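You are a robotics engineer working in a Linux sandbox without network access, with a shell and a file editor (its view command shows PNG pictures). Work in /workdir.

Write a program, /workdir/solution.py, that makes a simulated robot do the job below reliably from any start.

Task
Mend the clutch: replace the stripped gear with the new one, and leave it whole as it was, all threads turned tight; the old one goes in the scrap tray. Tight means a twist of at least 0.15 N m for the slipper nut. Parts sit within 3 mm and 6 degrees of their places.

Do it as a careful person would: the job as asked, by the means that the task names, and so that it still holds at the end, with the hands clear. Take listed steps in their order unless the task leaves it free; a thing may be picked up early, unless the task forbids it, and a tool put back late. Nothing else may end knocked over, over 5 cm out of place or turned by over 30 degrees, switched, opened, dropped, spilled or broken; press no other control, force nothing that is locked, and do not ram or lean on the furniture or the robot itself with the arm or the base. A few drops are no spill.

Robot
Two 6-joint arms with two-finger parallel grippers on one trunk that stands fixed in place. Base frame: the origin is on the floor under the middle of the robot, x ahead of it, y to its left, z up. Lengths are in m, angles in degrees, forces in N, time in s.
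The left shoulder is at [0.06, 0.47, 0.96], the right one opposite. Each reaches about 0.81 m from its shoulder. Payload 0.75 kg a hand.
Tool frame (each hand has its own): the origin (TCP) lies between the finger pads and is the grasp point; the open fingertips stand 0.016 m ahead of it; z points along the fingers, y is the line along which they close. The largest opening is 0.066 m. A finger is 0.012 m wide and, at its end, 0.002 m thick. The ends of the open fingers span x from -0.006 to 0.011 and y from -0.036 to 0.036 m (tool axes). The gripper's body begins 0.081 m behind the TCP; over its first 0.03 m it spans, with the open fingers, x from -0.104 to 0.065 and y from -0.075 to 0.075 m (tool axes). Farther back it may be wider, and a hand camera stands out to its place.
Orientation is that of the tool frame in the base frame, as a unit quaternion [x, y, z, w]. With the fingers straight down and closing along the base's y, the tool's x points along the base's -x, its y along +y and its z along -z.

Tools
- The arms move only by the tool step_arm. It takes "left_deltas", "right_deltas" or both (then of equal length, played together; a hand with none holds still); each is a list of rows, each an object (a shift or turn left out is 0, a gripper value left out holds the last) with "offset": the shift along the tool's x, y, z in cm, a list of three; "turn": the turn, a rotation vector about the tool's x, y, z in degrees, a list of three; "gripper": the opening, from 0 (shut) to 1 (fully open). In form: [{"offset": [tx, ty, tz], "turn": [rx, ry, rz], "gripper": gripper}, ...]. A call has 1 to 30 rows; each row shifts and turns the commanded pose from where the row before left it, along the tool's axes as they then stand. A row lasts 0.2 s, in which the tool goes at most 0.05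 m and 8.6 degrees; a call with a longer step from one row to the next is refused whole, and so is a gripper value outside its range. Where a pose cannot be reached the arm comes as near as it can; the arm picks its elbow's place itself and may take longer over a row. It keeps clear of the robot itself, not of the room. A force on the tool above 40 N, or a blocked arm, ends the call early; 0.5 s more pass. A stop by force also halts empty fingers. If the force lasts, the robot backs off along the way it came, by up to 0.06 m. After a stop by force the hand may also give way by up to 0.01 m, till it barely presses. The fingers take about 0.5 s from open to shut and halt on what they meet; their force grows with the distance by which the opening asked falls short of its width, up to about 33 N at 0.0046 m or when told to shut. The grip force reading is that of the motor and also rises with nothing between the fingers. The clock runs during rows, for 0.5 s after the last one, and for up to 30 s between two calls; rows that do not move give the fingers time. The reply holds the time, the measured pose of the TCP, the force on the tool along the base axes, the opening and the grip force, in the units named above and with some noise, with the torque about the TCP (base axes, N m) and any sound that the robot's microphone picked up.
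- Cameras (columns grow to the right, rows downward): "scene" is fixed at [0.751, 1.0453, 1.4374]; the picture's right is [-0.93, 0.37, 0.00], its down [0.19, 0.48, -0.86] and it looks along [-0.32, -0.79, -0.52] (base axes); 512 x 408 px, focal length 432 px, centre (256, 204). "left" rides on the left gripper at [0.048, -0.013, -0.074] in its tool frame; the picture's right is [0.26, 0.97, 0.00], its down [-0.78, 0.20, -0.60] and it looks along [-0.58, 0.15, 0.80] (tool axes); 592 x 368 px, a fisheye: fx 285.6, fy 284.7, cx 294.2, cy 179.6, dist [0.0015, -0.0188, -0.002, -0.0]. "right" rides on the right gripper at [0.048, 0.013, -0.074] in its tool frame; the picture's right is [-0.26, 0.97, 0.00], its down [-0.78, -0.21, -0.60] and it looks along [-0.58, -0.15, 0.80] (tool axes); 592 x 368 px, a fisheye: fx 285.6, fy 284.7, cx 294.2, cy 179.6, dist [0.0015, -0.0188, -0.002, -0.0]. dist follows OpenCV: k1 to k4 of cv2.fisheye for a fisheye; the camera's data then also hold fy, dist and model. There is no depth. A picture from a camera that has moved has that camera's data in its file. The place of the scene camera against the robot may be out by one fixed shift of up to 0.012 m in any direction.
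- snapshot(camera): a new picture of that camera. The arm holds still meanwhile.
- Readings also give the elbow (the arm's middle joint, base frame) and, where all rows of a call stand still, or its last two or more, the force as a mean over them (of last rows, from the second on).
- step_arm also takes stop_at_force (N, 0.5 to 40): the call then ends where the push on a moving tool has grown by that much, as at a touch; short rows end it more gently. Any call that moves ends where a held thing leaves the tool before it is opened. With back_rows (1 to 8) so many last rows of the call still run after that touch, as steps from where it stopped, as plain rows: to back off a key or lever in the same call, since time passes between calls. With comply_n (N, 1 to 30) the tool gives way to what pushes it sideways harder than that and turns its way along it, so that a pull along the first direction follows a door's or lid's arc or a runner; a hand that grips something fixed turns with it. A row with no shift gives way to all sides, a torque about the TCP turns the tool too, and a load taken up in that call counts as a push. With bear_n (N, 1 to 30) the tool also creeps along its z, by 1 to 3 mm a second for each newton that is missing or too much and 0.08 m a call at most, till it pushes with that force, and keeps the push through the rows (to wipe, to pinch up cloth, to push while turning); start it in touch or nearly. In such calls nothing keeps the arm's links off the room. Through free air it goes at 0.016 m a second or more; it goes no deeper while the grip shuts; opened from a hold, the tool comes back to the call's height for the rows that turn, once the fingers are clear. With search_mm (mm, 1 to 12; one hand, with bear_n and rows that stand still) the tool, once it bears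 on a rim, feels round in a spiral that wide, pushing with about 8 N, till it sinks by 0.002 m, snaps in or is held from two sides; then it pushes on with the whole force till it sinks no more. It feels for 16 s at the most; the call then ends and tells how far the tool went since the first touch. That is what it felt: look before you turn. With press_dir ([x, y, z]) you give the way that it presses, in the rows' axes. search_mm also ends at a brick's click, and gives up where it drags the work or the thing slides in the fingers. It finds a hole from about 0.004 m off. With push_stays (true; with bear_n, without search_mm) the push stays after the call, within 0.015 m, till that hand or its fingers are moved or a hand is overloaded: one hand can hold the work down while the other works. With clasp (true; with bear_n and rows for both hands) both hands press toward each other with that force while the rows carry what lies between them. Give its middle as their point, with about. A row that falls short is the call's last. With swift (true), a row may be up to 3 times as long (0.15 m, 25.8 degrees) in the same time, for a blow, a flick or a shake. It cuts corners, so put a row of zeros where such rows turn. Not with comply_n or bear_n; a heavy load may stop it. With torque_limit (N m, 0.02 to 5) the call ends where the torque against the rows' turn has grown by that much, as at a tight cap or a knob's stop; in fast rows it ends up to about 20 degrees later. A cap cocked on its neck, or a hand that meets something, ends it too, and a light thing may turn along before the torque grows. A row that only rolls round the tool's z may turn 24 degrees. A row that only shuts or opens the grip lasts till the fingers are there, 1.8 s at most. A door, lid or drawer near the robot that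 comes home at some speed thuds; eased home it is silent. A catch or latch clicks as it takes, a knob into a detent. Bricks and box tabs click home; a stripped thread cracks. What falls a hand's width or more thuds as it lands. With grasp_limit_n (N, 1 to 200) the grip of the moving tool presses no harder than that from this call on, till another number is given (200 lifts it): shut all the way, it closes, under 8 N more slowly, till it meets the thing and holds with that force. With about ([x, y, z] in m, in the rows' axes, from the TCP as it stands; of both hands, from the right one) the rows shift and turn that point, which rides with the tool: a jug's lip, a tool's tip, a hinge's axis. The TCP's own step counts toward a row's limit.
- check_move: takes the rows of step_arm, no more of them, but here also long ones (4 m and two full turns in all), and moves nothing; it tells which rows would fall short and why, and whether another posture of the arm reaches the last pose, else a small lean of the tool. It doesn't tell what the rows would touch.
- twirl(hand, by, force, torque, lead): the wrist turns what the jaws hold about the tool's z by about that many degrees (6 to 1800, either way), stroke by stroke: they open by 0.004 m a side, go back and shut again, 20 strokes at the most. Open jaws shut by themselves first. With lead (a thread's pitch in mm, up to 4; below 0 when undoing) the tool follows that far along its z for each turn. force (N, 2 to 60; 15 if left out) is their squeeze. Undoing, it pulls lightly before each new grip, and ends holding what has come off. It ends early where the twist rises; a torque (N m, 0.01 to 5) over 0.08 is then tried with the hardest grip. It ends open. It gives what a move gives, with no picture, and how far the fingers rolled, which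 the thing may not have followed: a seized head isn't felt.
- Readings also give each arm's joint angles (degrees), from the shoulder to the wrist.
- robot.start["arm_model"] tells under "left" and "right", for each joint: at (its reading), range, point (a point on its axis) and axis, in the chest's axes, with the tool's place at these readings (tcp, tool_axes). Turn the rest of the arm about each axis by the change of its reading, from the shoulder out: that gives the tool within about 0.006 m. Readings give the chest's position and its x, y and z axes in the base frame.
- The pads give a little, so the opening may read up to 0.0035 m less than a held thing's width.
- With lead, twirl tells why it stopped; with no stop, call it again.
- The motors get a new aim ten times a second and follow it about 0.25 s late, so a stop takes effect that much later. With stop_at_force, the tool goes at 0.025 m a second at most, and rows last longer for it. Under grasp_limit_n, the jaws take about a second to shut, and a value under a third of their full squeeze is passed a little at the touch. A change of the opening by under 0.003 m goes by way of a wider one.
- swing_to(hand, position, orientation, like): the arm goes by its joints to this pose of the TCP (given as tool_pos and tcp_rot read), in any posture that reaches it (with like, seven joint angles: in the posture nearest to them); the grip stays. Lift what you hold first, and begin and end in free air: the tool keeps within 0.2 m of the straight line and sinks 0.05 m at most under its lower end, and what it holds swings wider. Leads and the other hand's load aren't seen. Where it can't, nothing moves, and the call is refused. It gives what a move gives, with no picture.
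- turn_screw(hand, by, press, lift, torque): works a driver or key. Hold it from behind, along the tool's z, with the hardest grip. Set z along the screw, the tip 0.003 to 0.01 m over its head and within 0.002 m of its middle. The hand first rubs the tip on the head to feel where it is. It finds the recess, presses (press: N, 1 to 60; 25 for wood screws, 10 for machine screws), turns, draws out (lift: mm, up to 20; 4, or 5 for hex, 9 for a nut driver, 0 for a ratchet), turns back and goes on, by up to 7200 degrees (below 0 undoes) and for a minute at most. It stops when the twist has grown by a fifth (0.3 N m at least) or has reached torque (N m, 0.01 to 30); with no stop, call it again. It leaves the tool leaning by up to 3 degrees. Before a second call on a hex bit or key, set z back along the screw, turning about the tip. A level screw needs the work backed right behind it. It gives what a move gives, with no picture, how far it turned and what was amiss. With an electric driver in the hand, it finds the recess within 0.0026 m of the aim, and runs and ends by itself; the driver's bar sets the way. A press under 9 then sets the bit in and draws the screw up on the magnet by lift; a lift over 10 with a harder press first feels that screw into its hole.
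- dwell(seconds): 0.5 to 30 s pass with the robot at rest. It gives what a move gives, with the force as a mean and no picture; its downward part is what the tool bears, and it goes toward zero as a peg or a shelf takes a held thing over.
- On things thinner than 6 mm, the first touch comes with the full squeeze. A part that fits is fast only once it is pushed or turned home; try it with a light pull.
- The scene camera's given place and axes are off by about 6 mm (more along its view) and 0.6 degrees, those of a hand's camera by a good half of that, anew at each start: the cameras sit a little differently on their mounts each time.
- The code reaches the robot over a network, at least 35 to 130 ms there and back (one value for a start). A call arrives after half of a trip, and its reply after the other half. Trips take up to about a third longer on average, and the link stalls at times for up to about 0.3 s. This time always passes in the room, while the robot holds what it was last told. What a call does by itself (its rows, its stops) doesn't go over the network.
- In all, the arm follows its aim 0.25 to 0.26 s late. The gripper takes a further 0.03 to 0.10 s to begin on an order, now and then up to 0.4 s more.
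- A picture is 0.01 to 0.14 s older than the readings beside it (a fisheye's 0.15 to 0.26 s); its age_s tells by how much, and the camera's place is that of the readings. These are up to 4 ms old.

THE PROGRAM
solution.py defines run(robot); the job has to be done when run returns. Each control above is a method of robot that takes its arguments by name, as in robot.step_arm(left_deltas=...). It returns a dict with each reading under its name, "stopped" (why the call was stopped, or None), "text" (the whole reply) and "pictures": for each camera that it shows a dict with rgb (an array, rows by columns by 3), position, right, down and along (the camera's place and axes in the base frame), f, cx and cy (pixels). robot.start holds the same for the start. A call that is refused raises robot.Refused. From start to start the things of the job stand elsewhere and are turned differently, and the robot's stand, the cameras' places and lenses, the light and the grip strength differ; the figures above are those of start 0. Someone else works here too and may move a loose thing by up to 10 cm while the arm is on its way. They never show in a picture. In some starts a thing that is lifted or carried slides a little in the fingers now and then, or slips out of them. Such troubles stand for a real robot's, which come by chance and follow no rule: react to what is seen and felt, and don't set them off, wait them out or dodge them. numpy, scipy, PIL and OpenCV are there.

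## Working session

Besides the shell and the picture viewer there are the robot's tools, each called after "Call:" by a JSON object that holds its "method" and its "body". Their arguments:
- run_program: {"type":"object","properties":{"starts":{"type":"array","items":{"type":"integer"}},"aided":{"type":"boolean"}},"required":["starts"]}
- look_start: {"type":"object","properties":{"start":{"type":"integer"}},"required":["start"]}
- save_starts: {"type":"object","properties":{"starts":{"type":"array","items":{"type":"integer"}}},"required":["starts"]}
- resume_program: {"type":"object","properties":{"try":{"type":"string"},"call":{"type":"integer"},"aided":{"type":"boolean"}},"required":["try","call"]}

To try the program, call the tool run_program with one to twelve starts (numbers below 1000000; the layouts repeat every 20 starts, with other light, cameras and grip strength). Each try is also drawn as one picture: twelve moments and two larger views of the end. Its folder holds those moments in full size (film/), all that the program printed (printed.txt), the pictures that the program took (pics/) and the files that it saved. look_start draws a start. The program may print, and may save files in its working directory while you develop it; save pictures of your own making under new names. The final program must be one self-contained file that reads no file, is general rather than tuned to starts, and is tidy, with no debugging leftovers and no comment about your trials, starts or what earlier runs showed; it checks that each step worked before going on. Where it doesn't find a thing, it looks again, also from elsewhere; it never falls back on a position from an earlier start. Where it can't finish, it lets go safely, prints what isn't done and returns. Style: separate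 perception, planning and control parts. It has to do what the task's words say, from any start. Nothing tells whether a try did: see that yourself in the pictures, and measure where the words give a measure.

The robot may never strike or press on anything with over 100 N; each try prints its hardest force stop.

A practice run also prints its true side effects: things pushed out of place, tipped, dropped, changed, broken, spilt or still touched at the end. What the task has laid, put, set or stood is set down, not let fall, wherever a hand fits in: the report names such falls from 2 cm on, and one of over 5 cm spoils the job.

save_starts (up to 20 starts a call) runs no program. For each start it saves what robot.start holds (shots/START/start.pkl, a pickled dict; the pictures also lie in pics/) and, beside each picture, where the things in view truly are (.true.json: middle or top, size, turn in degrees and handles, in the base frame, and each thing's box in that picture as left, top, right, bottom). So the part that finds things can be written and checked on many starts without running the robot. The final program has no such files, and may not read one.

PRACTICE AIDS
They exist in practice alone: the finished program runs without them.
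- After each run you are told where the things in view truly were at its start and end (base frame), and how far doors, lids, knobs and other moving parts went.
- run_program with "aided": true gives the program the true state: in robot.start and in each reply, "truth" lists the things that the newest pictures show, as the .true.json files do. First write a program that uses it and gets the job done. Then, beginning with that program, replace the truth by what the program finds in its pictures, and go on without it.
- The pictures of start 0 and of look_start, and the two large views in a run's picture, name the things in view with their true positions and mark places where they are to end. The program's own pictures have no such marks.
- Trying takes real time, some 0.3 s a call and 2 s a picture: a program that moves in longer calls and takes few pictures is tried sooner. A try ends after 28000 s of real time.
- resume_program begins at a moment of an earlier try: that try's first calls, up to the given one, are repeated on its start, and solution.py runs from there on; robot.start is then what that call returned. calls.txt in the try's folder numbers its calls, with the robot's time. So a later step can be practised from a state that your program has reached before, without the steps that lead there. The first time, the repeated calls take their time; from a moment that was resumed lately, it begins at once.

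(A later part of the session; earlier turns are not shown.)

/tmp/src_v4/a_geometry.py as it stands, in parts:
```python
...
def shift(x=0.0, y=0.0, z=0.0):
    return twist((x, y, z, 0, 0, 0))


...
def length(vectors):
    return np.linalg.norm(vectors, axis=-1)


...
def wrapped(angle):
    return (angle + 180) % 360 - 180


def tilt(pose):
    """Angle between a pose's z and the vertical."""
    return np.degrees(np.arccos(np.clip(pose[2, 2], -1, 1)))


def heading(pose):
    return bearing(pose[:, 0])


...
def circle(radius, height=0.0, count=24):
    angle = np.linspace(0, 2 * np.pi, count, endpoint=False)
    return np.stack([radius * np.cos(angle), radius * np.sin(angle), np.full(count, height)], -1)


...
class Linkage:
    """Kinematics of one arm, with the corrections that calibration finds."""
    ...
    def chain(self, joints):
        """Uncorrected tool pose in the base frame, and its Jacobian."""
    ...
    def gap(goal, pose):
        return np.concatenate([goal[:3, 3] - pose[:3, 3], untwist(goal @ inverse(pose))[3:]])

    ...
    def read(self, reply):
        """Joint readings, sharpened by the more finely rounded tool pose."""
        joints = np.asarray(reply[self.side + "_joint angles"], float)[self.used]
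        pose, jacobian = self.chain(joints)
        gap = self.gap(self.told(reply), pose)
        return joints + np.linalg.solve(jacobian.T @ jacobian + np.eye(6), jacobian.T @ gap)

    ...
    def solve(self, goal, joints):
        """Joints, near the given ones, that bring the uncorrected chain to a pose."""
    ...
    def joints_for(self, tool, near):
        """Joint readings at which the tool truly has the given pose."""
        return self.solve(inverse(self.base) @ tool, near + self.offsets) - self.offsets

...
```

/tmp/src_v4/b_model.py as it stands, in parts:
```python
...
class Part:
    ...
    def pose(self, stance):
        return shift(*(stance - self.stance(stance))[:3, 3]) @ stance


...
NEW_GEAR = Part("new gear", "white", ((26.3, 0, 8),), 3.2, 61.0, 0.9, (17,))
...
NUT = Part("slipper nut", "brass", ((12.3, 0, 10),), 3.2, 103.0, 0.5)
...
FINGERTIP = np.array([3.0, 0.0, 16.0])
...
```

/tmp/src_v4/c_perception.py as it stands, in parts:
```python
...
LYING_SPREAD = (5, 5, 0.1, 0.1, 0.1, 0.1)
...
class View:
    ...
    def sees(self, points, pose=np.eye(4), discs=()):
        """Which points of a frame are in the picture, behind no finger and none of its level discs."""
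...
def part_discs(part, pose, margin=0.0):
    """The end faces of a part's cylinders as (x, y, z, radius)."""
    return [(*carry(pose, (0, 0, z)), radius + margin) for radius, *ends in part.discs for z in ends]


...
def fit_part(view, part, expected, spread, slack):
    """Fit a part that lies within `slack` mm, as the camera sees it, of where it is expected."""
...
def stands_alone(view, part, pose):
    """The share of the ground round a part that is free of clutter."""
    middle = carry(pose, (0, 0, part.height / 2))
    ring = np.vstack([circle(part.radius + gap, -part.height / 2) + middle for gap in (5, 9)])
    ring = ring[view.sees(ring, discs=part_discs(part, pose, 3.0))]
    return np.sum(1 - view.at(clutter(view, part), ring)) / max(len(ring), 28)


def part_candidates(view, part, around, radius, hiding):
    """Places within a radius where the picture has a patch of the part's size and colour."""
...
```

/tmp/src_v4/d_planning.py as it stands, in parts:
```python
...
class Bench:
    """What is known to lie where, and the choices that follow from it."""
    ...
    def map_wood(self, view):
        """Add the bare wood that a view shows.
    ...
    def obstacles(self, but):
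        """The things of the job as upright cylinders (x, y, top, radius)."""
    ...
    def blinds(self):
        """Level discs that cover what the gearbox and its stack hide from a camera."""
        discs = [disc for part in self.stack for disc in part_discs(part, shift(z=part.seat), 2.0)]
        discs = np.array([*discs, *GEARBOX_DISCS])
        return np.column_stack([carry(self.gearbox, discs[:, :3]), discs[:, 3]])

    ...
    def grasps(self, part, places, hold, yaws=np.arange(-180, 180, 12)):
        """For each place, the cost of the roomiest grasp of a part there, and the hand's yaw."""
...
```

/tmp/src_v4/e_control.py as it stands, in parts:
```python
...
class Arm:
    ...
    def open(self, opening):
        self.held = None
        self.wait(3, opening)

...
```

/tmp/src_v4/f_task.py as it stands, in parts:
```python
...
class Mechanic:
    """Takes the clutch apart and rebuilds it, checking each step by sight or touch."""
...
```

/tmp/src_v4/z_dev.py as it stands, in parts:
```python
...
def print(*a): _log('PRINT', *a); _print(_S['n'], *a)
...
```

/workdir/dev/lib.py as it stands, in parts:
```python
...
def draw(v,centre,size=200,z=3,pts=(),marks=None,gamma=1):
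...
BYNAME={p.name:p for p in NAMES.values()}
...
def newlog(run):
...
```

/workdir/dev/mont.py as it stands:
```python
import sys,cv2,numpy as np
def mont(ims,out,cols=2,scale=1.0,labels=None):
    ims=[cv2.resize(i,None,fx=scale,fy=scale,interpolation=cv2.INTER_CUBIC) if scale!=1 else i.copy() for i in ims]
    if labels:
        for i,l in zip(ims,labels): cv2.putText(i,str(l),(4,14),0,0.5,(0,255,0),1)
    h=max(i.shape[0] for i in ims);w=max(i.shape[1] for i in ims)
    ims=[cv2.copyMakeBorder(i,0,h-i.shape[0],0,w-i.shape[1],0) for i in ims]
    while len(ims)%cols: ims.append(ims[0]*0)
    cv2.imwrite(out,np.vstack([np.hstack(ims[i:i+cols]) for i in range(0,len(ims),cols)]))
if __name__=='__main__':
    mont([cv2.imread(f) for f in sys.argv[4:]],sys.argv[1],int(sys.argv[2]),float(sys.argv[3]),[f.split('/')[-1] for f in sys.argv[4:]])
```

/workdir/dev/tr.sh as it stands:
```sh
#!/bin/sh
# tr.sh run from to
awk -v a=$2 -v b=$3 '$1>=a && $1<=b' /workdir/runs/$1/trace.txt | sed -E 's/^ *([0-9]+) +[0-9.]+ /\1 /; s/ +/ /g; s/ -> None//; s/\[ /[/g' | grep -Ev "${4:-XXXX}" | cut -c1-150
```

```bash
cd /workdir && cat > /tmp/t.py <<'EOF'
import sys;sys.path.insert(0,'/workdir/dev')
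from lib import *
ims=[]
for run in ('020_start67','020_start73'):
    L=newlog(run);v=L['view'](12);r=v.r;p=NEW_GEAR;q=r['loose']['new gear']
    b=Bench(r['gearbox'],L['K']['left'],L['K']['right'])
    print(part_candidates(v,p,q[:2,3],25,b.blinds()))
    f=fit_part(v,p,q,LYING_SPREAD,5);print(f.support,v.debug[2],stands_alone(v,p,f.pose))
    ring=np.vstack([circle(p.radius+g)+f.pose[:3,3] for g in(5,9)])
    ims.append(draw(v,np.array([296,184]),400,1,ring[v.sees(ring,discs=part_discs(p,f.pose,3.))]))
L=newlog('020_start70')
for i in (60,61,62,63): ims.append(draw(L['view'](i),np.array([296,184]),400,1))
mont(ims,'/tmp/m.png',3,1.2)
for c in L['calls']:
    if 770<=c['n']<=814: print(c['n'],c['goal'][:3,3],Linkage.gap(c['tool'],c['goal']),c['F'],c['o'])
EOF
python /tmp/t.py
```

```text
[array([559.85, 131.92])]
0.8471406181836068 [0.77 0.8  0.99] 0.71428573
[array([479.4 , -53.75])]
0.8811707064531679 [0.8  0.86 0.99] 0.71428573
770 [368.6  108.06 138.14] [-1.8   3.02 -1.19  0.13 -0.29 -0.07] [-6.6, 6.8, -3.3] 24.400000000000002
771 [368.6  108.06 136.14] [-1.31  3.13 -1.87  0.52 -0.04 -0.05] [-6.6, 6.8, -2.7] 24.400000000000002
772 [368.6  108.06 136.14] [-0.5   1.72 -1.08  0.25 -0.2  -0.06] [-4.1, 5.6, -0.9] 24.400000000000002
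773 [368.6  108.06 136.14] [-0.08  1.    1.02  0.07 -0.29 -0.05] [-5.7, 7.4, -2.1] 24.400000000000002
774 [368.6  108.06 136.14] [ 0.01  0.9   1.12  0.05 -0.31 -0.05] [-4.9, 7.2, -2.7] 24.400000000000002
775 [368.6  108.06 136.14] [-1.19 -0.39  1.21 -0.28  0.04 -0.03] [-4.1, 4.9, -1.0] 24.400000000000002
776 [368.6  108.06 136.14] [-0.09 -0.3   0.91 -0.23 -0.2  -0.04] [-2.0, 1.4, -0.3] 24.400000000000002
777 [368.6  108.06 136.05] [ 0.31 -0.8   0.99 -0.37 -0.32 -0.04] [3.1, -3.4, 3.6] 24.400000000000002
778 [368.6  108.06 136.05] [ 0.3  -0.69  0.89 -0.37 -0.32 -0.04] [2.6, -3.6, 1.1] 24.400000000000002
779 [368.6  108.06 136.05] [ 0.21 -0.6   0.79 -0.35 -0.3  -0.04] [1.7, -3.2, 1.4] 24.400000000000002
780 [368.6  108.06 136.05] [ 0.21 -0.49  0.69 -0.3  -0.31 -0.04] [1.7, -2.8, 1.1] 24.400000000000002
781 [368.6  108.06 136.05] [ 0.21 -0.49  0.69 -0.27 -0.34 -0.05] [0.7, -0.5, 0.4] 24.400000000000002
782 [368.6  108.06 136.05] [ 0.21 -0.39  0.59 -0.25 -0.33 -0.05] [0.8, -0.4, 0.2] 24.400000000000002
783 [368.6  108.06 135.05] [ 0.   -0.19  1.19 -0.28 -0.29 -0.04] [2.4, -2.1, 0.6] 24.400000000000002
784 [368.6  108.06 134.05] [-1.    1.11  1.81  0.12  0.03 -0.04] [-2.6, 2.7, -0.4] 24.400000000000002
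785 [368.6  108.06 134.05] [ 0.8   0.31  1.5  -0.1  -0.45 -0.05] [0.7, -0.1, 1.4] 24.400000000000002
786 [368.6  108.06 134.05] [ 0.7   0.31  1.41 -0.09 -0.43 -0.05] [0.5, 0.2, 0.2] 24.400000000000002
787 [368.6  108.06 134.05] [ 0.7   0.31  1.31 -0.08 -0.43 -0.05] [0.0, 0.8, 0.0] 24.400000000000002
788 [368.6  108.06 134.05] [ 0.6   0.31  1.21 -0.07 -0.41 -0.05] [0.2, -0.3, 1.4] 24.400000000000002
789 [368.6  108.06 134.05] [ 0.59  0.32  1.1  -0.04 -0.39 -0.05] [-0.1, 0.2, 1.0] 24.400000000000002
790 [368.6  108.06 133.05] [ 0.28  0.75 -0.59  0.06 -0.36 -0.06] [2.8, -4.4, 1.9] 24.400000000000002
791 [368.6  108.06 133.05] [-0.12  0.95 -0.69  0.15 -0.27 -0.07] [-1.0, 1.4, -0.9] 24.400000000000002
792 [368.6  108.06 133.05] [-0.12  0.95 -0.69  0.15 -0.27 -0.07] [-0.7, 0.3, -0.9] 24.400000000000002
793 [368.6  108.06 133.05] [-0.63  1.75 -0.59  0.34 -0.08 -0.06] [-4.6, 4.3, -2.7] 24.400000000000002
794 [368.6  108.06 133.05] [-0.63  1.75 -0.49  0.33 -0.08 -0.06] [-3.7, 4.5, -2.9] 24.400000000000002
795 [368.6  108.06 133.05] [-0.52  1.65 -0.29  0.31 -0.15 -0.06] [-4.1, 3.7, -2.4] 24.400000000000002
796 [368.6  108.06 132.05] [-0.22  0.74  1.01  0.07 -0.23 -0.06] [-3.9, 3.8, -1.6] 24.400000000000002
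797 [368.6  108.06 132.05] [ 0.29  0.03  0.99 -0.15 -0.36 -0.06] [0.0, -0.1, 0.1] 24.400000000000002
798 [368.6  108.06 131.05] [ 0.48 -0.26  1.2  -0.23 -0.44  0.09] [1.5, -3.1, 1.0] 24.400000000000002
799 [368.6  108.06 131.05] [-0.03  0.35  0.9  -0.03 -0.27  0.09] [-0.4, 1.0, 0.7] 24.400000000000002
800 [368.6  108.06 130.05] [-0.03  0.35  1.9  -0.03 -0.27  0.09] [-0.2, 1.5, 1.2] 24.400000000000002
801 [368.6  108.06 129.05] [ 0.45  0.07 -0.5  -0.27 -0.46  0.16] [1.6, -2.9, 1.9] 24.400000000000002
802 [368.6  108.06 128.05] [ 0.45  0.07  0.4  -0.27 -0.46  0.05] [-2.8, 4.9, -1.5] 24.400000000000002
803 [368.6  108.06 127.05] [ 0.56  0.06  1.4  -0.26 -0.45  0.06] [-1.9, 3.7, -0.6] 24.400000000000002
804 [368.6  108.06 127.05] [ 0.56  0.06  1.4  -0.26 -0.45  0.06] [-2.1, 3.7, -1.4] 24.400000000000002
805 [368.6  108.06 127.05] [ 0.56  0.06  1.4  -0.26 -0.45  0.06] [-1.8, 3.2, -0.2] 24.400000000000002
806 [368.6  108.06 127.05] [ 0.55  0.06  1.41 -0.23 -0.44  0.1 ] [-1.9, 2.7, -0.1] 24.400000000000002
807 [368.6  108.06 127.05] [ 0.55  0.07  1.4  -0.19 -0.46  0.09] [-2.1, 3.5, -1.3] 24.400000000000002
808 [368.6  108.06 127.05] [ 0.55  0.07  1.4  -0.19 -0.46  0.09] [1.0, 0.0, 1.8] 24.400000000000002
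809 [368.6  108.06 130.96] [ 0.45  0.07 -2.4  -0.16 -0.49  0.08] [-1.5, 2.7, -6.4] 24.400000000000002
810 [368.6  108.06 133.46] [ 0.36  0.55 -3.09 -0.02 -0.33  0.11] [-1.1, 1.4, -4.6] 24.400000000000002
811 [368.6  108.06 135.96] [-0.92  1.93 -2.79  0.44  0.06  0.11] [-2.4, 3.6, -3.3] 24.400000000000002
812 [368.6  108.06 138.46] [-0.71  1.82 -1.9   0.45  0.1   0.12] [-3.1, 3.1, -3.6] 24.400000000000002
813 [368.6  108.06 140.96] [-1.28  2.38 -3.3   0.6   0.19  0.11] [-2.6, 2.6, -2.7] 24.400000000000002
```

View /tmp/m.png

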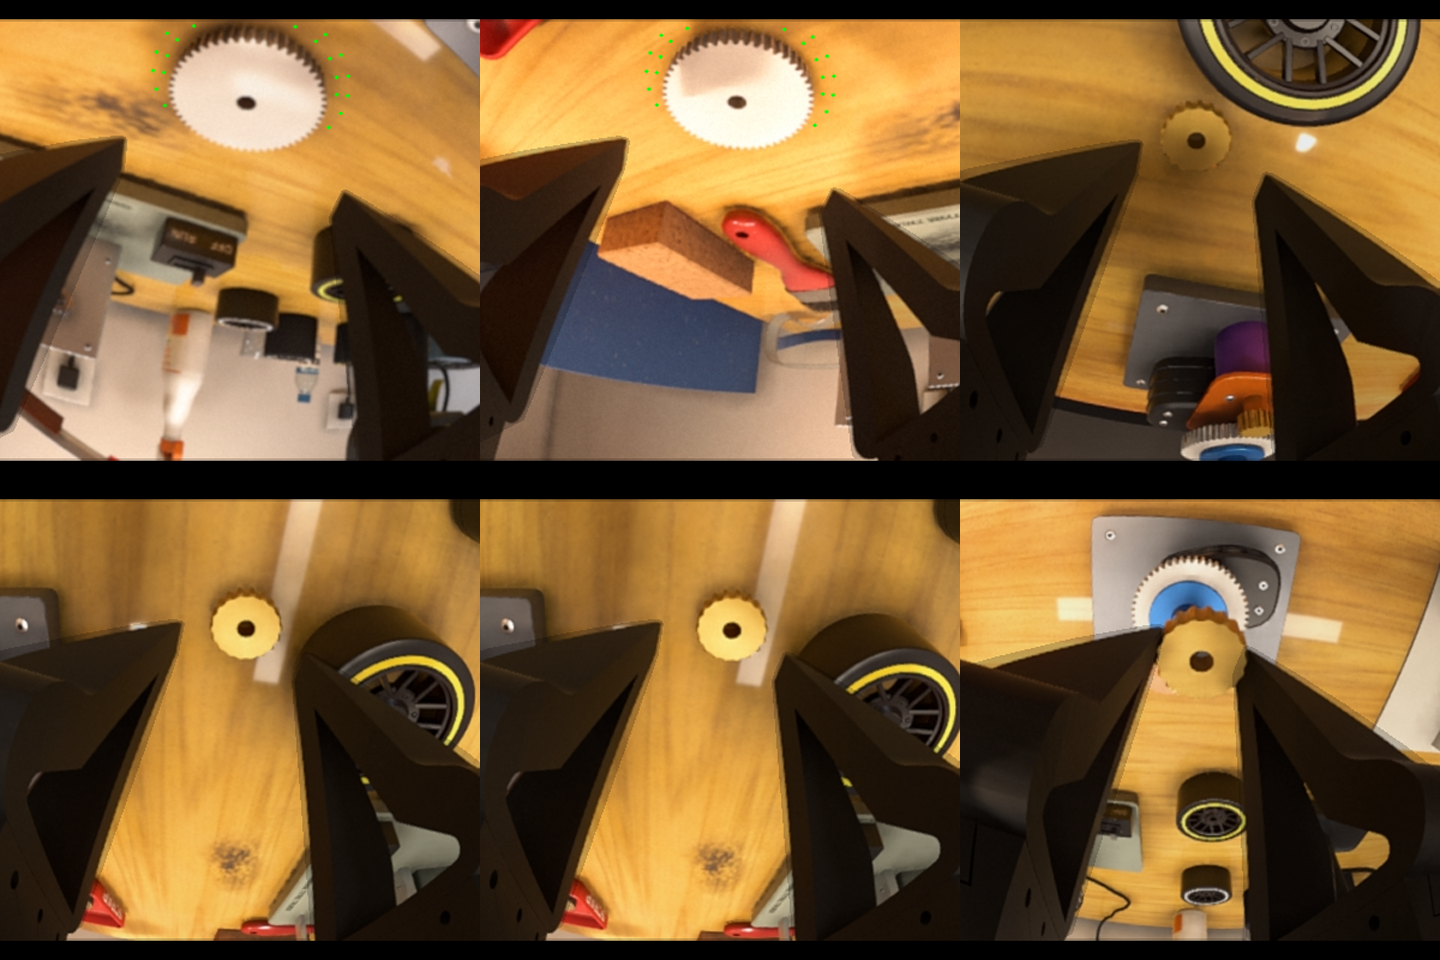

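```bash
cd /workdir && dev/tr.sh 020_start78 575 800 'take_stock' | cut -c1-200
```

```text
575 feel left [363.25 57.87 79.02] -> -0.49 [22] [-0.14 0.64 -0.14 -0.3 -0.24 -0.01]
579 TRUTH v53 new gear [366. 60. 65.] tilt 0
579 track_gearbox v53 -> True [0] [360.77 58.12 0.01 -0.01 -0.01 -1.23] [360.75 58.15 113.01]
579 is_on_shaft v53 new gear -> True [0] [1. 0.83 0.77] [-0.25 0.43 60.95]
579 > bring pressure plate on the shaft
579 > take_from_bench pressure plate on the shaft
584 TRUTH v54 pressure plate [298. -87. 6.] tilt 0
584 confirm pressure plate -> False [1] None
584 PRINT Setback: the pressure plate is not seen where it was.
584 > bring pressure plate on the shaft
584 > recover pressure plate
584 > locate pressure plate [304.36 -41.32 52.79]
584 > search [304.36 -41.32 52.79] the pressure plate
590 confirm pressure plate -> True [1] [292.07 -88.55 -0.03]
590 > take_from_bench pressure plate on the shaft
593 confirm pressure plate -> True [1] [292.06 -89.26 0. ]
600 settle left [292.15 -89.41 21.72] 1.00 [6] [1.13 0.18 -1.04 0.12 -0.22 0.05]
604 feel left [292.15 -89.41 16.97] -> 1.03 [4] [0.09 1.3 1.11 0.17 -0.21 0.05]
610 settle left [292.15 -89.41 18.76] 0.60 [6] [0.39 -0.1 1. -0.16 -0.14 0.03]
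611 STOP stopped in row 1 (left hand): the held thing left the tool; the commanded pose is now the measured one {}
612 PRINT Setback: the fingers closed to 15 mm, which is not the pressure plate's width.
612 > bring pressure plate on the shaft
612 > take_from_bench pressure plate on the shaft
614 confirm pressure plate -> True [1] [291.2 -88.82 0. ]
619 settle left [291.29 -88.97 21.73] 1.00 [4] [0.17 -0.84 -0.78 -0.38 -0.14 -0.18]
624 feel left [291.29 -88.97 16.98] -> 0.72 [5] [-0.26 1.66 1.77 -0.25 -0.12 -0.35]
629 settle left [291.29 -88.97 18.45] 0.60 [5] [-0.05 0.73 0.22 -0.15 -0.02 -0.07]
630 seize pressure plate left/10 [291.29 -88.97 18.45] [6] [3.13 0. 17.47 -0.07 10.13 -0.35] o=34.0
631 > set_down pressure plate on the shaft
635 TRUTH v59 pressure plate [482. 131. 148.] tilt 2
635 held v59 [3.57 0.03 -0.06 -0.4 -2.26] 0.92 o=34.0
642 settle left [477.45 128.32 23.79] 1.00 [5] [-0.6 0.88 -0.5 -0.08 0.07 0.09]
673 feel left [477.45 128.32 17.79] -> -0.31 [31] [-3.66 0.03 0.2 -0.62 0.38 -0.48]
676 TRUTH v60 pressure plate [481. 127. 6.] tilt 0
676 confirm pressure plate -> True [1] [475.62 125.9 -0. ]
676 > take_from_bench pressure plate on the shaft
678 confirm pressure plate -> True [1] [475.6 125.92 0.09]
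682 settle left [477.61 123.69 20.84] 1.00 [3] [0.4 -0.25 0.28 -0.18 -0.04 -0.07]
687 feel left [477.61 123.69 16.09] -> 0.27 [5] [-1.7 0.22 0.36 -0.26 0.32 0.02]
689 settle left [477.61 123.69 17.11] 0.60 [2] [-0.12 -0.45 0.45 -0.18 0.26 0.01]
690 seize pressure plate left/0 [477.61 123.69 17.11] [3] [3.69 0. 17.59 -0.37 -0.01 0.01] o=34.0
691 > put_on_shaft pressure plate
696 TRUTH v62 pressure plate [356. 62. 132.] tilt 0
696 held v62 [0.71 0.11 0.28 0.21 -0.99] 0.91 o=34.0
696 track_gearbox v62 -> True [0] [360.54 58.5 -0.19 0.02 -0.01 -1.15] [360.52 58.46 112.81]
710 settle left [363.76 57.89 133.06] 0.60 [13] [0.28 -0.34 1.55 -0.21 -0.09 0.02]
723 feel left [363.76 57.89 126.06] -> 2.77 [13] [-0.62 0.92 4.52 0.15 0.18 0.08]
726 feel left [363.76 57.89 142.06] -> -5.56 [3] [0.07 -0.19 5.56 -0.24 -0.11 -0.01]
728 TRUTH v63 pressure plate [356. 62. 135.] tilt 0
728 held v63 [0.72 0.12 0.25 0.21 -0.99] 0.91 o=34.0
728 track_gearbox v63 -> True [0] [360.41 58.23 0.14 0. -0.01 -1.05] [360.38 58.23 113.14]
730 settle left [363.61 57.68 133.42] 0.60 [1] [-0.08 -0.23 -0.18 -0.02 0.08 -0.1 ]
739 feel left [363.61 57.68 126.42] -> -0.18 [9] [0.2 -0.18 -0.18 -0.11 -0.02 -0.02]
757 feel left [363.61 57.68 86.42] -> 3.13 [18] [0.28 0.52 0.95 0.17 0.11 0. ]
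769 feel left [363.61 57.68 142.42] -> -9.02 [12] [0.32 0.42 9.02 -0.1 0.07 -0.19]
769 PRINT Setback: the pressure plate stops above its seat.
770 > set_down pressure plate on the bench
773 TRUTH v64 pressure plate [469. 147. 142.] tilt 0
773 held v64 [0.62 0.03 0.61 0.36 -2.11] 0.90 o=34.0
779 settle left [464.9 140.61 23.7 ] 1.00 [4] [-0.74 -0.8 -0.19 -0.22 0.2 -0.1 ]
796 feel left [464.9 140.61 17.7 ] -> -1.69 [17] [0.07 -1.41 1.68 -0.38 -0.06 -0.13]
799 TRUTH v65 pressure plate [468. 143. 6.] tilt 0
799 confirm pressure plate -> True [1] [463.17 141.74 0.1 ]
799 > bring pressure plate on the shaft
799 > take_from_bench pressure plate on the shaft
```

```bash
cd /workdir && dev/tr.sh 020_start79 100 275 'take_stock' | cut -c1-200; dev/tr.sh 020_start79 540 575 'take_stock'
```

```text
110 settle left [411.6 151.43 121.46] [12] [0.43 -0.43 0.01 -0.2 -0.15 0.06]
112 roll left -316.00 -1.00 [1] T=-0.10 o=24.8 q6=163.4 [411.43 150.61 122.26]
114 roll left 316.06 [1] T=0.06 o=36.7 q6=-151.2 [411.51 151.7 122.05]
116 track_gearbox v17 -> True [0] [411.54 151.62 0.58 0.11 -0.02 -0.68] [411.49 151.41 113.58]
116 nut_height v17 -> 1.11 [0] 
116 settle left [411.49 151.39 122.19] [0] [-0.07 0.21 -0.13 0.01 -0.07 0. ]
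118 roll left -316.00 -1.00 [1] T=-0.08 o=24.3 q6=163.5 [411.43 151.39 122.95]
120 roll left 316.19 [1] T=0.06 o=36.2 q6=-151.2 [410.91 152.68 122.86]
122 TRUTH v18 slipper nut [418. 160. 110.] tilt 0
122 track_gearbox v18 -> True [0] [411.61 151.26 0.7 0.04 -0.04 -0.68] [411.53 151.17 113.7 ]
122 nut_height v18 -> 1.97 [0] 
129 settle left [411.53 151.16 123.17] [7] [-0.01 0.33 0.68 0.07 -0.05 0.04]
131 roll left -316.00 -1.00 [1] T=-0.09 o=24.8 q6=164.3 [409.82 152.05 124.93]
133 roll left 316.60 [1] T=0.08 o=37.0 q6=-151.5 [410.21 151.26 125.01]
135 track_gearbox v19 -> True [0] [410.22 150.81 0.28 0.06 -0.04 -1.57] [410.14 150.7 113.28]
135 nut_height v19 -> 2.83 [0] 
141 settle left [410.13 150.69 123.61] [6] [0.17 -0.07 -0.45 0.04 0.03 0.08]
143 roll left -316.00 -1.00 [1] T=-0.09 o=24.3 q6=163.5 [410.41 150.61 124.16]
145 roll left 316.25 [1] T=0.10 o=36.2 q6=-151.0 [410.79 150.4 126.24]
147 track_gearbox v20 -> True [0] [410.23 151.05 0.65 0.07 0.01 -1.65] [410.24 150.92 113.65]
147 nut_height v20 -> 3.53 [0] 
167 PRINT Setback: the left hand stays 2.2 mm off its goal.
167 > unscrew 
171 track_gearbox v21 -> True [0] [410.47 150.63 -0.04 -0.04 -0.03 -1.57] [410.41 150.72 112.96]
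173 roll left 188.81 [1] T=0.13 o=36.2 q6=-151.3 [404.58 153.27 146.79]
175 track_gearbox v22 -> True [0] [410.53 151.16 0.38 0.08 0. -1.66] [410.53 151.01 113.38]
175 nut_height v22 -> 4.52 [0] 
188 settle left [410.53 151. 125.4 ] [12] [0.29 0.07 1.05 -0. -0.11 0.18]
190 roll left -316.00 -1.00 [1] T=-0.07 o=24.8 q6=163.0 [410.42 150.65 127.46]
192 roll left 315.63 [1] T=0.07 o=37.0 q6=-150.9 [410.53 150.66 127.26]
194 TRUTH v23 slipper nut [417. 160. 112.] tilt 0
194 track_gearbox v23 -> True [0] [410.25 151.47 0.4 0.08 -0. -1.68] [410.23 151.32 113.4 ]
194 nut_height v23 -> 4.67 [0] 
213 settle left [410.23 151.3 125.58] [19] [0.27 0.07 0.67 -0.04 -0.06 0.11]
215 roll left -316.00 -1.00 [1] T=-0.11 o=24.3 q6=164.1 [408.1 152.45 127.11]
217 roll left 316.84 [1] T=0.07 o=36.5 q6=-151.1 [408.79 151.95 127.29]
219 TRUTH v24 pressure plate [415. 160. 75.] tilt 0
219 TRUTH v24 slipper spring [415. 160. 88.] tilt 0
219 TRUTH v24 spring retainer [415. 160. 99.] tilt 0
219 TRUTH v24 slipper nut [415. 159. 113.] tilt 0
219 TRUTH v24 stripped gear [415. 160. 65.] tilt 0
219 TRUTH v24 gearbox [425. 159. 56.] tilt 0
219 track_gearbox v24 -> True [0] [408.81 150.85 0.54 0.05 -0.02 -2.79] [408.76 150.75 113.54]
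219 nut_height v24 -> 5.70 [0] 
226 settle left [408.76 150.74 126.74] [7] [-0.25 -0.04 -0.55 0.05 0.18 0.11]
228 roll left -316.00 -1.00 [1] T=-0.09 o=24.8 q6=164.0 [408.27 150.73 127.12]
230 roll left 316.72 [1] T=0.10 o=37.0 q6=-151.1 [408.38 151.17 129.24]
232 track_gearbox v25 -> True [0] [408.78 150.73 0.48 0.02 -0.02 -2.68] [408.74 150.68 113.48]
232 nut_height v25 -> 6.65 [0] 
232 > bring slipper nut on the bench
232 > take_from_shaft slipper nut on the bench
236 track_gearbox v26 -> True [0] [409.08 150.35 -0.08 -0.04 -0.03 -2.73] [409.02 150.43 112.92]
236 is_on_shaft v26 slipper nut -> True [0] [1. 0.86 0.99] [0.03 0.11 108.79]
245 settle left [411.95 149.77 127.22] 0.60 [7] [-0.52 -0.15 1.05 -0.08 0.06 -0.12]
246 seize slipper nut left/0 [411.95 149.77 127.22] [8] [4.02 0. 19.51 -0.19 0.25 -0.03] o=24.3
250 feel left [411.95 149.77 143.5 ] -> -6.17 [4] [0.51 0.06 6.17 0.1 0.26 0.08]
250 > set_down slipper nut on the bench
253 TRUTH v27 slipper nut [379. 275. 145.] tilt 1
253 held v27 [0.86 0.19 0.08 -0.08 0.62] 0.93 o=24.3
254 STOP stopped in row 7 (left hand): the held thing left the tool; the commanded pose is now the measured one {}
254 PRINT Setback: the slipper nut has left the fingers.
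256 > bring slipper nut on the bench
256 > recover slipper nut
256 > locate slipper nut [378.61 266. 55.39]
256 > search [378.61 266. 55.39] the slipper nut
260 TRUTH v28 slipper nut [381. 272. 5.] tilt 0
262 confirm slipper nut -> True [1] [375.6 263.96 -0.01]
262 > bring spring retainer on the bench
262 > take_from_shaft spring retainer on the bench
265 track_gearbox v30 -> True [0] [408.82 150.33 -0.07 -0.05 0.01 -2.61] [408.84 150.44 112.93]
265 is_on_shaft v30 spring retainer -> True [0] [0.88 0.89 0.95] [-0.14 0.27 95.16]
268 settle left [411.77 149.77 112.93] 0.60 [1] [0.16 -0.47 -0.37 -0.18 -0.16 -0.24]
269 seize spring retainer left/0 [411.77 149.77 112.93] [2] [3.18 0. 16.76 -0.23 0.11 -0.57] o=17.0
544 confirm new gear -> True [1] [405.77 27.8 -0.02]
553 settle left [407.78 25.57 21.98] 1.00 [8] [0.33 0.34 -2.17 0.21 0.1 0.05]
555 feel left [407.78 25.57 15.98] -> 7.15 [2] [0.49 1.58 2.9 0.61 0.12 0.04]
555 PRINT Setback: the fingers touched 7 mm from the height of the bench.
555 > bring new gear on the shaft
555 > take_from_bench new gear on the shaft
557 confirm new gear -> True [1] [406.12 27.75 -0.01]
564 settle left [408.13 25.52 21.99] 1.00 [6] [0.58 -0.51 -1.47 -0.07 -0.01 -0.03]
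569 feel left [408.13 25.52 15.99] -> 0.39 [5] [1.47 1.16 0.29 -0.03 -0.26 -0.02]
```

```bash
cd /workdir && cat > /tmp/t.py <<'EOF'
import sys;sys.path.insert(0,'/workdir/dev')
from lib import *
L=newlog('020_start70')
for c in L['calls']:
    if 715<=c['n']<=743: print(c['n'],c['tool'][:3,3],'yaw %.0f'%wrapped(heading(c['tool'])+180),'lean %.0f'%(180-tilt(c['tool'])),c['F'])
class R: start=L['start']
m=Mechanic(R);K=m.arms['left'].linkage;K.offsets,K.mount,K.base=L['cal']['left']
r=L['views'][60];b=Bench(r['gearbox'],K,m.arms['right'].linkage)
import re
used=[int(x) for x in re.findall(r'take_stock +v(\d+)',open(L['dir']+'/trace.txt').read())]
for i in used:
    if i<=60:
        q=L['views'][i];b.tray=r['tray'];b.stack=[BYNAME[n] for n in q['stack'] or BYNAME];b.loose={BYNAME[n]:p for n,p in (q['loose'] or {}).items()};b.map_wood(L['view'](i,True))
b.loose={BYNAME[n]:p for n,p in r['loose'].items()};p=b.loose[NUT][:3,3]
for y in range(-180,180,12): print(y,b.grasps(NUT,p[None],b.holds[0],np.array([y]))[0],end='; ')
im=cv2.resize(np.uint8(np.dstack([(b.headroom<0)*150,(b.room>0)*100,(b.votes>0)*120])),None,fx=8,fy=8,interpolation=0)
px=lambda p:tuple(np.int32((np.array(p[:2])-b.cells[0,0,:2])/5*8+4))
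for o in b.obstacles(None): cv2.circle(im,px(o),int(o[3]*1.6),(255,255,255),1)
cv2.circle(im,px((558,148.5)),int(32*1.6),(0,255,255),1)
cv2.imwrite('/tmp/m.png',im[400:1250,600:1400])
print()
for run in sorted(glob.glob('runs/020*')):
    L=newlog(run[5:]);K=L['K']['left'];V=[v for v in L['views'] if v['where'].startswith(('unscrew','tighten'))]
    out=[]
    for i in range(len(V)-2):
        C=[c for c in L['calls'] if V[i]['n']<c['n']<V[i+1]['n']]
        if not C or V[i]['where']!=V[i+2]['where']: continue
        c=C[-1];d=(c['cmd']-K.chain(c['q']+c['bias'])[0])[:2,3];mv=(V[i+2]['gearbox']-V[i+1]['gearbox'])[:2,3]
        if length(mv)>0.8 or length(d)>3: out.append('%s d%s F%s mv%s'%(V[i]['where'][0],d.round(1),c['F'][:2],mv.round(1)))
    print(run,*out,sep='\n   ')
EOF
python /tmp/t.py
```

```text
715 [500.23 162.5  150.93] yaw 180 lean 0 [-11.8, 8.0, -4.7]
716 [499.86 163.88  52.82] yaw 180 lean 0 [10.0, -6.1, 0.0]
718 [497.7  163.49  81.07] yaw 180 lean 1 [0.2, -0.4, -3.6]
719 [496.79 162.02 153.31] yaw 180 lean 1 [-11.8, 7.5, -3.9]
720 [504.1  161.54 154.77] yaw -96 lean 0 [-5.0, 4.0, -1.2]
721 [503.32 162.35  52.82] yaw -96 lean 0 [11.0, -6.5, -0.6]
722 [502.76 161.71  44.72] yaw -96 lean 1 [-5.0, 2.5, 14.8]
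723 [503.24 161.73  44.52] yaw -96 lean 2 [-15.1, 11.1, 19.6]
724 [503.46 161.63  44.31] yaw -96 lean 2 [-17.9, 12.0, 22.9]
725 [503.93 161.25  44.4 ] yaw -96 lean 2 [-17.8, 12.1, 27.2]
726 [502.95 161.13  44.9 ] yaw -96 lean 2 [-3.0, 1.4, 1.5]
727 [499.99 163.28  50.82] yaw -96 lean 0 [-4.8, 3.6, -0.8]
729 [501.55 161.75  39.92] yaw -96 lean 1 [-9.6, 5.9, 8.3]
730 [503.23 160.97  37.32] yaw -96 lean 2 [-12.3, 7.1, 13.9]
731 [502.63 160.67  36.34] yaw -96 lean 1 [-12.7, 8.1, 16.7]
732 [503.05 160.66  36.24] yaw -96 lean 1 [-16.0, 10.0, 18.5]
733 [503.35 160.55  36.43] yaw -96 lean 1 [-9.0, 5.7, 22.6]
734 [503.64 160.47  36.12] yaw -96 lean 1 [-11.4, 7.0, 26.1]
735 [503.44 160.46  36.23] yaw -96 lean 1 [-13.1, 8.5, 24.4]
736 [503.55 160.45  36.14] yaw -96 lean 1 [-19.0, 12.7, 25.1]
737 [503.63 160.37  36.04] yaw -96 lean 1 [-19.3, 13.8, 26.6]
738 [503.75 160.36  36.03] yaw -96 lean 1 [-19.1, 12.0, 27.8]
739 [503.85 160.26  36.04] yaw -96 lean 1 [-21.9, 14.1, 28.9]
740 [503.96 160.06  35.74] yaw -96 lean 1 [-11.6, 8.2, 34.1]
741 [504.27 159.95  35.64] yaw -96 lean 1 [-8.9, 5.0, 37.7]
742 [503.84 159.47  34.44] yaw -96 lean 1 [-0.9, 2.0, -1.0]
743 [498.01 163.66  51.13] yaw -96 lean 1 [-1.0, 0.6, -4.1]
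-180 [6.23]; -168 [5.33]; -156 [10.32]; -144 [34.62]; -132 [46.95]; -120 [43.57]; -108 [33.44]; -96 [14.96]; -84 [28.76]; -72 [30.44]; -60 [46.25]; -48 [34.58]; -36 [43.11]; -24 [36.94]; -12 [26.77]; 0 [19.16]; 12 [111.27]; 24 [255.11]; 36 [238.11]; 48 [240.28]; 60 [264.34]; 72 [134.58]; 84 [120.71]; 96 [137.42]; 108 [126.43]; 120 [138.37]; 132 [inf]; 144 [inf]; 156 [inf]; 168 [21.88]; 
runs/020_start45
   t d[1.  3.5] F[1.2, 0.0] mv[-0.4  0.1]
   t d[2.9 1.4] F[-1.6, 1.4] mv[-0.1 -0.1]
runs/020_start50
   t d[0.4 3.8] F[4.0, -6.4] mv[-0.3 -0. ]
runs/020_start51
runs/020_start58
   u d[-3.1  0.4] F[3.4, -3.8] mv[-0.  -0.2]
   u d[-1.5  0.8] F[2.8, -4.2] mv[-2.7 -0.4]
   u d[-4.2  0.3] F[5.1, -7.1] mv[ 0.3 -0.6]
   u d[-1. -3.] F[-3.0, 4.4] mv[ 0.2 -0.1]
   t d[-1.2 -0.1] F[3.7, -5.0] mv[-1.7 -0.3]
runs/020_start64
runs/020_start67
runs/020_start70
runs/020_start71
   t d[3.  1.6] F[-4.2, 3.8] mv[-0.1  0.2]
   t d[1.2 3.7] F[1.7, -3.4] mv[-0.4  0. ]
runs/020_start73
runs/020_start75
runs/020_start78
   u d[-2.6  0.1] F[2.7, -2.2] mv[-0.9 -0.5]
runs/020_start79
   u d[-2.1 -0.2] F[0.2, 0.6] mv[-1.4 -0.4]
   u d[-3.3 -1. ] F[1.8, -1.0] mv[ 0.2 -0.4]
   u d[-2.5 -0.3] F[0.8, -0.5] mv[-1.4 -0.6]
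   t d[-0.5 -3.6] F[-3.1, 2.4] mv[-0.3  0. ]
   t d[-3.1 -3. ] F[1.1, -0.8] mv[-0.  -0.1]
```

View /tmp/m.png

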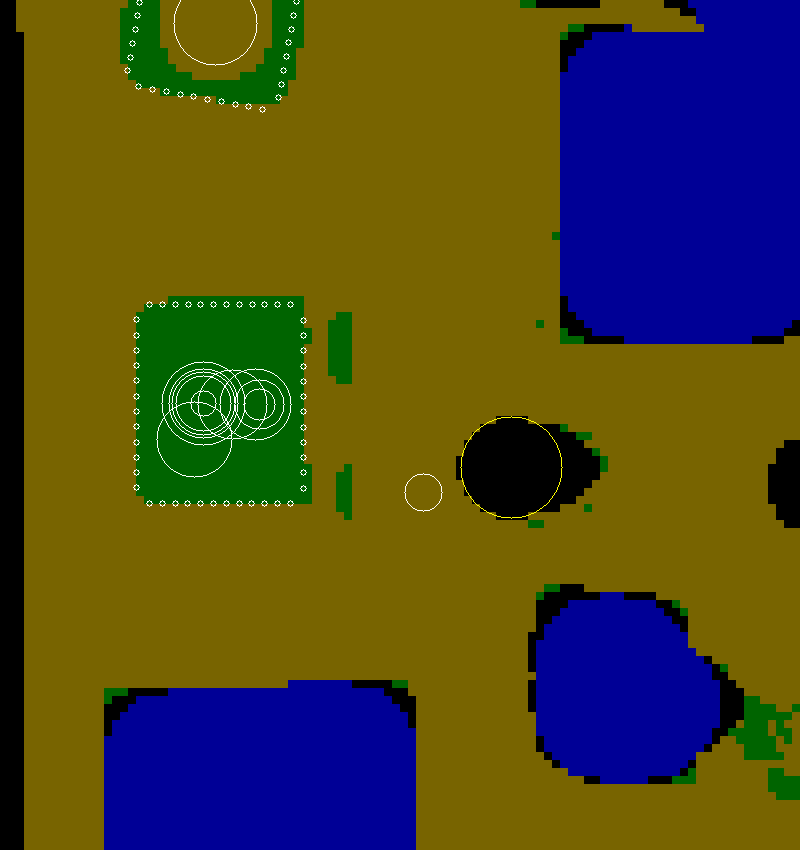

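```bash
cd /workdir && cat > /tmp/t.py <<'EOF'
import sys;sys.path.insert(0,'/workdir/dev')
from lib import *
for run,a,b in (('020_start79',148,167),('020_start58',160,179)):
    L=newlog(run);K=L['K']['left'];K.offsets,K.mount,K.base=L['cal']['left']
    for c in L['calls']:
        if a<=c['n']<=b:
            t=K.joints_for(c['goal'],c['q']);qc=K.solve(c['cmd'],c['q'])
            print(c['n'],'e',(c['q']-t)[:5],'cmd',(qc-t)[:5],Linkage.gap(c['tool']@shift(*FINGERTIP),c['goal']@shift(*FINGERTIP))[:3].round(1))
    print(c['bias'],c['slack'],c['q'])
for run in sorted(glob.glob('runs/020*')+glob.glob('runs/018*')):
    L=newlog(run[5:]);F={}
    for c in L['calls']: F.setdefault(c['where'].split('/')[-1] if c['where'].endswith(('feel','settle')) else 'move',[]).append(c['F'][2])
    print(run[5:],{k:(round(max(v)),len(v)) for k,v in F.items()},L['calls'][-1]['slack'])
EOF
python /tmp/t.py
```

```text
148 e [ 0.04 -0.09 -0.18 -0.07  0.18] cmd [-0.11 -0.46  0.29  0.34 -0.02] [ 0.1 -0.1  1.7]
149 e [ 0.04 -0.09 -0.18 -0.07  0.18] cmd [-0.13 -0.41  0.34  0.36 -0.35] [ 0.1 -0.1  1.7]
150 e [ 0.04 -0.09 -0.18 -0.07  0.18] cmd [-0.14 -0.38  0.39  0.38 -0.4 ] [ 0.1 -0.1  1.7]
151 e [ 0.02 -0.08 -0.19 -0.06  0.12] cmd [-0.14 -0.36  0.44  0.4  -0.44] [ 0.3 -0.2  1.7]
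152 e [ 0.02 -0.08 -0.17 -0.06  0.18] cmd [-0.12 -0.35  0.48  0.39 -0.47] [ 0.1 -0.   1.6]
153 e [ 0.02 -0.08 -0.17 -0.06  0.18] cmd [-0.12 -0.33  0.51  0.4  -0.5 ] [ 0.1 -0.   1.6]
154 e [ 0.01 -0.09 -0.13 -0.04  0.14] cmd [-0.13 -0.32  0.54  0.41 -0.54] [ 0.1 -0.   1.5]
155 e [ 0.01 -0.08 -0.13 -0.04  0.13] cmd [-0.11 -0.28  0.49  0.38 -0.55] [ 0.1 -0.   1.4]
156 e [ 0.01 -0.07 -0.13 -0.05  0.12] cmd [-0.11 -0.29  0.49  0.38 -0.57] [ 0.2 -0.   1.3]
157 e [-0.01 -0.07 -0.11 -0.05  0.13] cmd [-0.09 -0.31  0.52  0.39 -0.58] [0.2 0.2 1.2]
158 e [-0.01 -0.07 -0.12 -0.02  0.16] cmd [-0.06 -0.3   0.47  0.4  -0.59] [0.1 0.2 1.2]
159 e [-0.01 -0.06 -0.13 -0.02 -0.19] cmd [-0.04 -0.3   0.49  0.34 -0.61] [ 1.1 -0.8  1.2]
160 e [-0.01 -0.09 -0.07  0.11  0.37] cmd [-0.05 -0.32  0.52  0.34 -0.19] [-1.   0.5  1.1]
161 e [-0.02 -0.05 -0.05 -0.06 -0.35] cmd [-0.04 -0.25  0.4   0.11 -0.61] [ 1.4 -0.8  0.7]
162 e [-0.01 -0.07 -0.04  0.06  0.33] cmd [-0.02 -0.33  0.34  0.38 -0.14] [-0.9  0.6  0.8]
163 e [-0.01 -0.08 -0.04  0.06  0.33] cmd [-0.03 -0.28  0.3   0.11 -0.55] [-0.9  0.6  0.9]
164 e [-0.01 -0.09 -0.08 -0.06 -0.26] cmd [-0.03 -0.25  0.3   0.09 -0.62] [ 1.2 -0.7  1.2]
165 e [-0.01 -0.07 -0.07  0.04  0.34] cmd [-0.02 -0.22  0.36  0.34 -0.19] [-0.8  0.6  0.9]
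166 e [-0.01 -0.08 -0.09 -0.09 -0.37] cmd [-0.02 -0.27  0.34  0.13 -0.59] [ 1.6 -0.9  1.2]
167 e [ 0.01 -0.07 -0.09  0.    0.13] cmd [-0.01 -0.24  0.39  0.38 -0.13] [-0.1 -0.   1.1]
[-0.07 -0.11 -0.3   0.01  0.33 -0.09] [0.14 0.69 0.5  0.11 0.11 0.35] [ 28.78 -21.43  89.06  -2.68 110.61   4.47]
160 e [-0.16  0.32 -0.79 -0.16  0.43] cmd [-0.   -1.01  0.06 -0.01 -0.28] [2.5 0.1 1.3]
161 e [-0.1  -0.1  -0.1   0.02 -0.13] cmd [ 0.05 -1.15  0.3   0.33 -0.41] [ 1.1 -0.3  1.5]
162 e [-0.04 -0.12 -0.1  -0.07  0.43] cmd [ 0.07 -0.27  0.17  0.1   0.1 ] [-0.2  1.4  1.5]
163 e [-0.04 -0.11 -0.1  -0.09  0.02] cmd [ 0.01 -0.2   0.17  0.31 -0.47] [0.8 0.2 1.5]
164 e [-0.05 -0.11 -0.11  0.01  0.52] cmd [ 0.02 -0.18  0.17  0.36 -0.29] [-0.6  1.5  1.5]
165 e [-0.04 -0.12 -0.06  0.04  0.05] cmd [ 0.04 -0.15  0.2   0.16 -0.6 ] [0.2 0.1 1.4]
166 e [-0.04 -0.12 -0.06  0.04  0.05] cmd [ 0.03 -0.1   0.11  0.07 -0.44] [0.2 0.1 1.4]
167 e [-0.04 -0.11 -0.08  0.04  0.04] cmd [ 0.03 -0.07  0.1   0.06 -0.43] [ 0.2 -0.   1.4]
168 e [-0.04 -0.11 -0.08  0.04  0.04] cmd [ 0.02 -0.06  0.12  0.04 -0.39] [ 0.2 -0.   1.4]
169 e [-0.03 -0.1  -0.09  0.05  0.03] cmd [ 0.02 -0.04  0.12  0.02 -0.38] [ 0.2 -0.1  1.4]
170 e [-0.02 -0.11 -0.13 -0.06  0.3 ] cmd [ 0.01 -0.04  0.15  0.01 -0.35] [0.  0.8 1.6]
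171 e [-0.02 -0.1  -0.14 -0.06  0.29] cmd [-0.   -0.03  0.25  0.23 -0.58] [0.  0.7 1.6]
172 e [-0.02 -0.09 -0.17 -0.06  0.28] cmd [-0.02 -0.03  0.29  0.24 -0.64] [0.1 0.6 1.7]
173 e [-0.01 -0.05 -0.24 -0.06  0.33] cmd [-0.02 -0.03  0.36  0.26 -0.68] [0.1 0.4 1.7]
174 e [-0.01 -0.05 -0.24 -0.06  0.33] cmd [-0.03 -0.12  0.4   0.27 -0.74] [0.1 0.4 1.7]
175 e [ 0.   -0.06 -0.23 -0.08  0.3 ] cmd [-0.04 -0.12  0.44  0.28 -0.79] [0.1 0.3 1.7]
176 e [ 0.   -0.04 -0.26 -0.09  0.28] cmd [-0.08 -0.12  0.47  0.36 -0.83] [0.2 0.2 1.7]
177 e [ 0.   -0.06 -0.22 -0.09  0.24] cmd [-0.08 -0.15  0.51  0.38 -0.86] [0.2 0.2 1.7]
178 e [-0.   -0.04 -0.22  0.23  0.12] cmd [-0.09 -0.11  0.53  0.4  -0.87] [-0.4 -0.8  1.5]
179 e [-0.03 -0.05 -0.09  0.15 -0.25] cmd [-0.09 -0.17  0.55 -0.03 -0.85] [ 0.5 -1.2  1. ]
[ 0.03 -0.62  1.32  0.22 -1.57 -0.25] [0.14 0.97 0.19 0.13 0.1  0.42] [ 29.59 -21.24  87.93   0.41 109.14  -2.82]
018_start44 {'move': (4, 153), 'settle': (4, 189), 'feel': (18, 290)} [0.22 0.6  0.24 0.19 0.1  0.28]
018_start45 {'move': (7, 71)} [0.27 0.62 0.45 0.1  0.17 0.37]
018_start46 {'move': (5, 143), 'settle': (4, 245), 'feel': (20, 289)} [0.22 0.59 0.42 0.18 0.1  0.46]
018_start47 {'move': (4, 151), 'settle': (3, 276), 'feel': (18, 332)} [0.15 0.57 0.19 0.26 0.1  0.49]
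018_start48 {'move': (4, 183), 'settle': (3, 261), 'feel': (15, 334)} [0.21 0.78 0.1  0.2  0.1  0.34]
018_start49 {'move': (4, 181), 'settle': (3, 233), 'feel': (19, 447)} [0.28 0.85 0.15 0.21 0.1  0.41]
018_start50 {'move': (8, 151), 'settle': (14, 265), 'feel': (15, 228)} [0.22 1.   0.3  0.32 0.1  0.4 ]
018_start51 {'move': (7, 209), 'settle': (3, 257), 'feel': (25, 349)} [0.19 0.66 0.32 0.11 0.1  0.26]
018_start58 {'move': (6, 144), 'settle': (4, 103), 'feel': (15, 133)} [0.15 0.78 0.74 0.13 0.51 0.2 ]
018_start59 {'move': (6, 181), 'settle': (3, 333), 'feel': (22, 430)} [0.15 0.59 0.16 0.16 0.1  0.43]
018_start61 {'move': (5, 186), 'settle': (3, 279), 'feel': (18, 387)} [0.11 0.74 0.18 0.22 0.1  0.54]
018_start63 {'move': (8, 191), 'settle': (3, 244), 'feel': (16, 351)} [0.11 0.69 0.28 0.15 0.1  0.4 ]
020_start45 {'move': (6, 172), 'settle': (3, 190), 'feel': (17, 320)} [0.22 0.49 0.42 0.36 0.1  0.35]
020_start50 {'move': (6, 174), 'settle': (6, 255), 'feel': (16, 302)} [0.2  0.63 0.17 0.25 0.1  0.44]
020_start51 {'move': (8, 180), 'settle': (4, 177), 'feel': (20, 313)} [0.18 0.73 0.27 0.19 0.1  0.39]
020_start58 {'move': (6, 197), 'settle': (3, 260), 'feel': (16, 319)} [0.14 0.97 0.19 0.13 0.1  0.42]
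020_start64 {'move': (4, 155), 'settle': (3, 161), 'feel': (38, 321)} [0.26 0.59 0.27 0.19 0.1  0.37]
020_start67 {'move': (5, 54)} [0.22 0.58 0.29 0.13 0.1  0.34]
020_start70 {'move': (15, 188), 'settle': (38, 189), 'feel': (14, 318)} [0.22 0.88 0.59 0.2  0.28 0.41]
020_start71 {'move': (4, 187), 'settle': (4, 278), 'feel': (21, 410)} [0.21 0.67 0.16 0.25 0.1  0.42]
020_start73 {'move': (6, 55)} [0.16 0.62 0.25 0.11 0.2  0.26]
020_start75 {'move': (5, 150), 'settle': (3, 163), 'feel': (27, 342)} [0.25 0.56 0.35 0.15 0.1  0.45]
020_start78 {'move': (5, 220), 'settle': (3, 280), 'feel': (19, 477)} [0.13 0.55 0.33 0.13 0.1  0.3 ]
020_start79 {'move': (5, 189), 'settle': (3, 282), 'feel': (18, 360)} [0.14 0.69 0.5  0.11 0.11 0.35]
```

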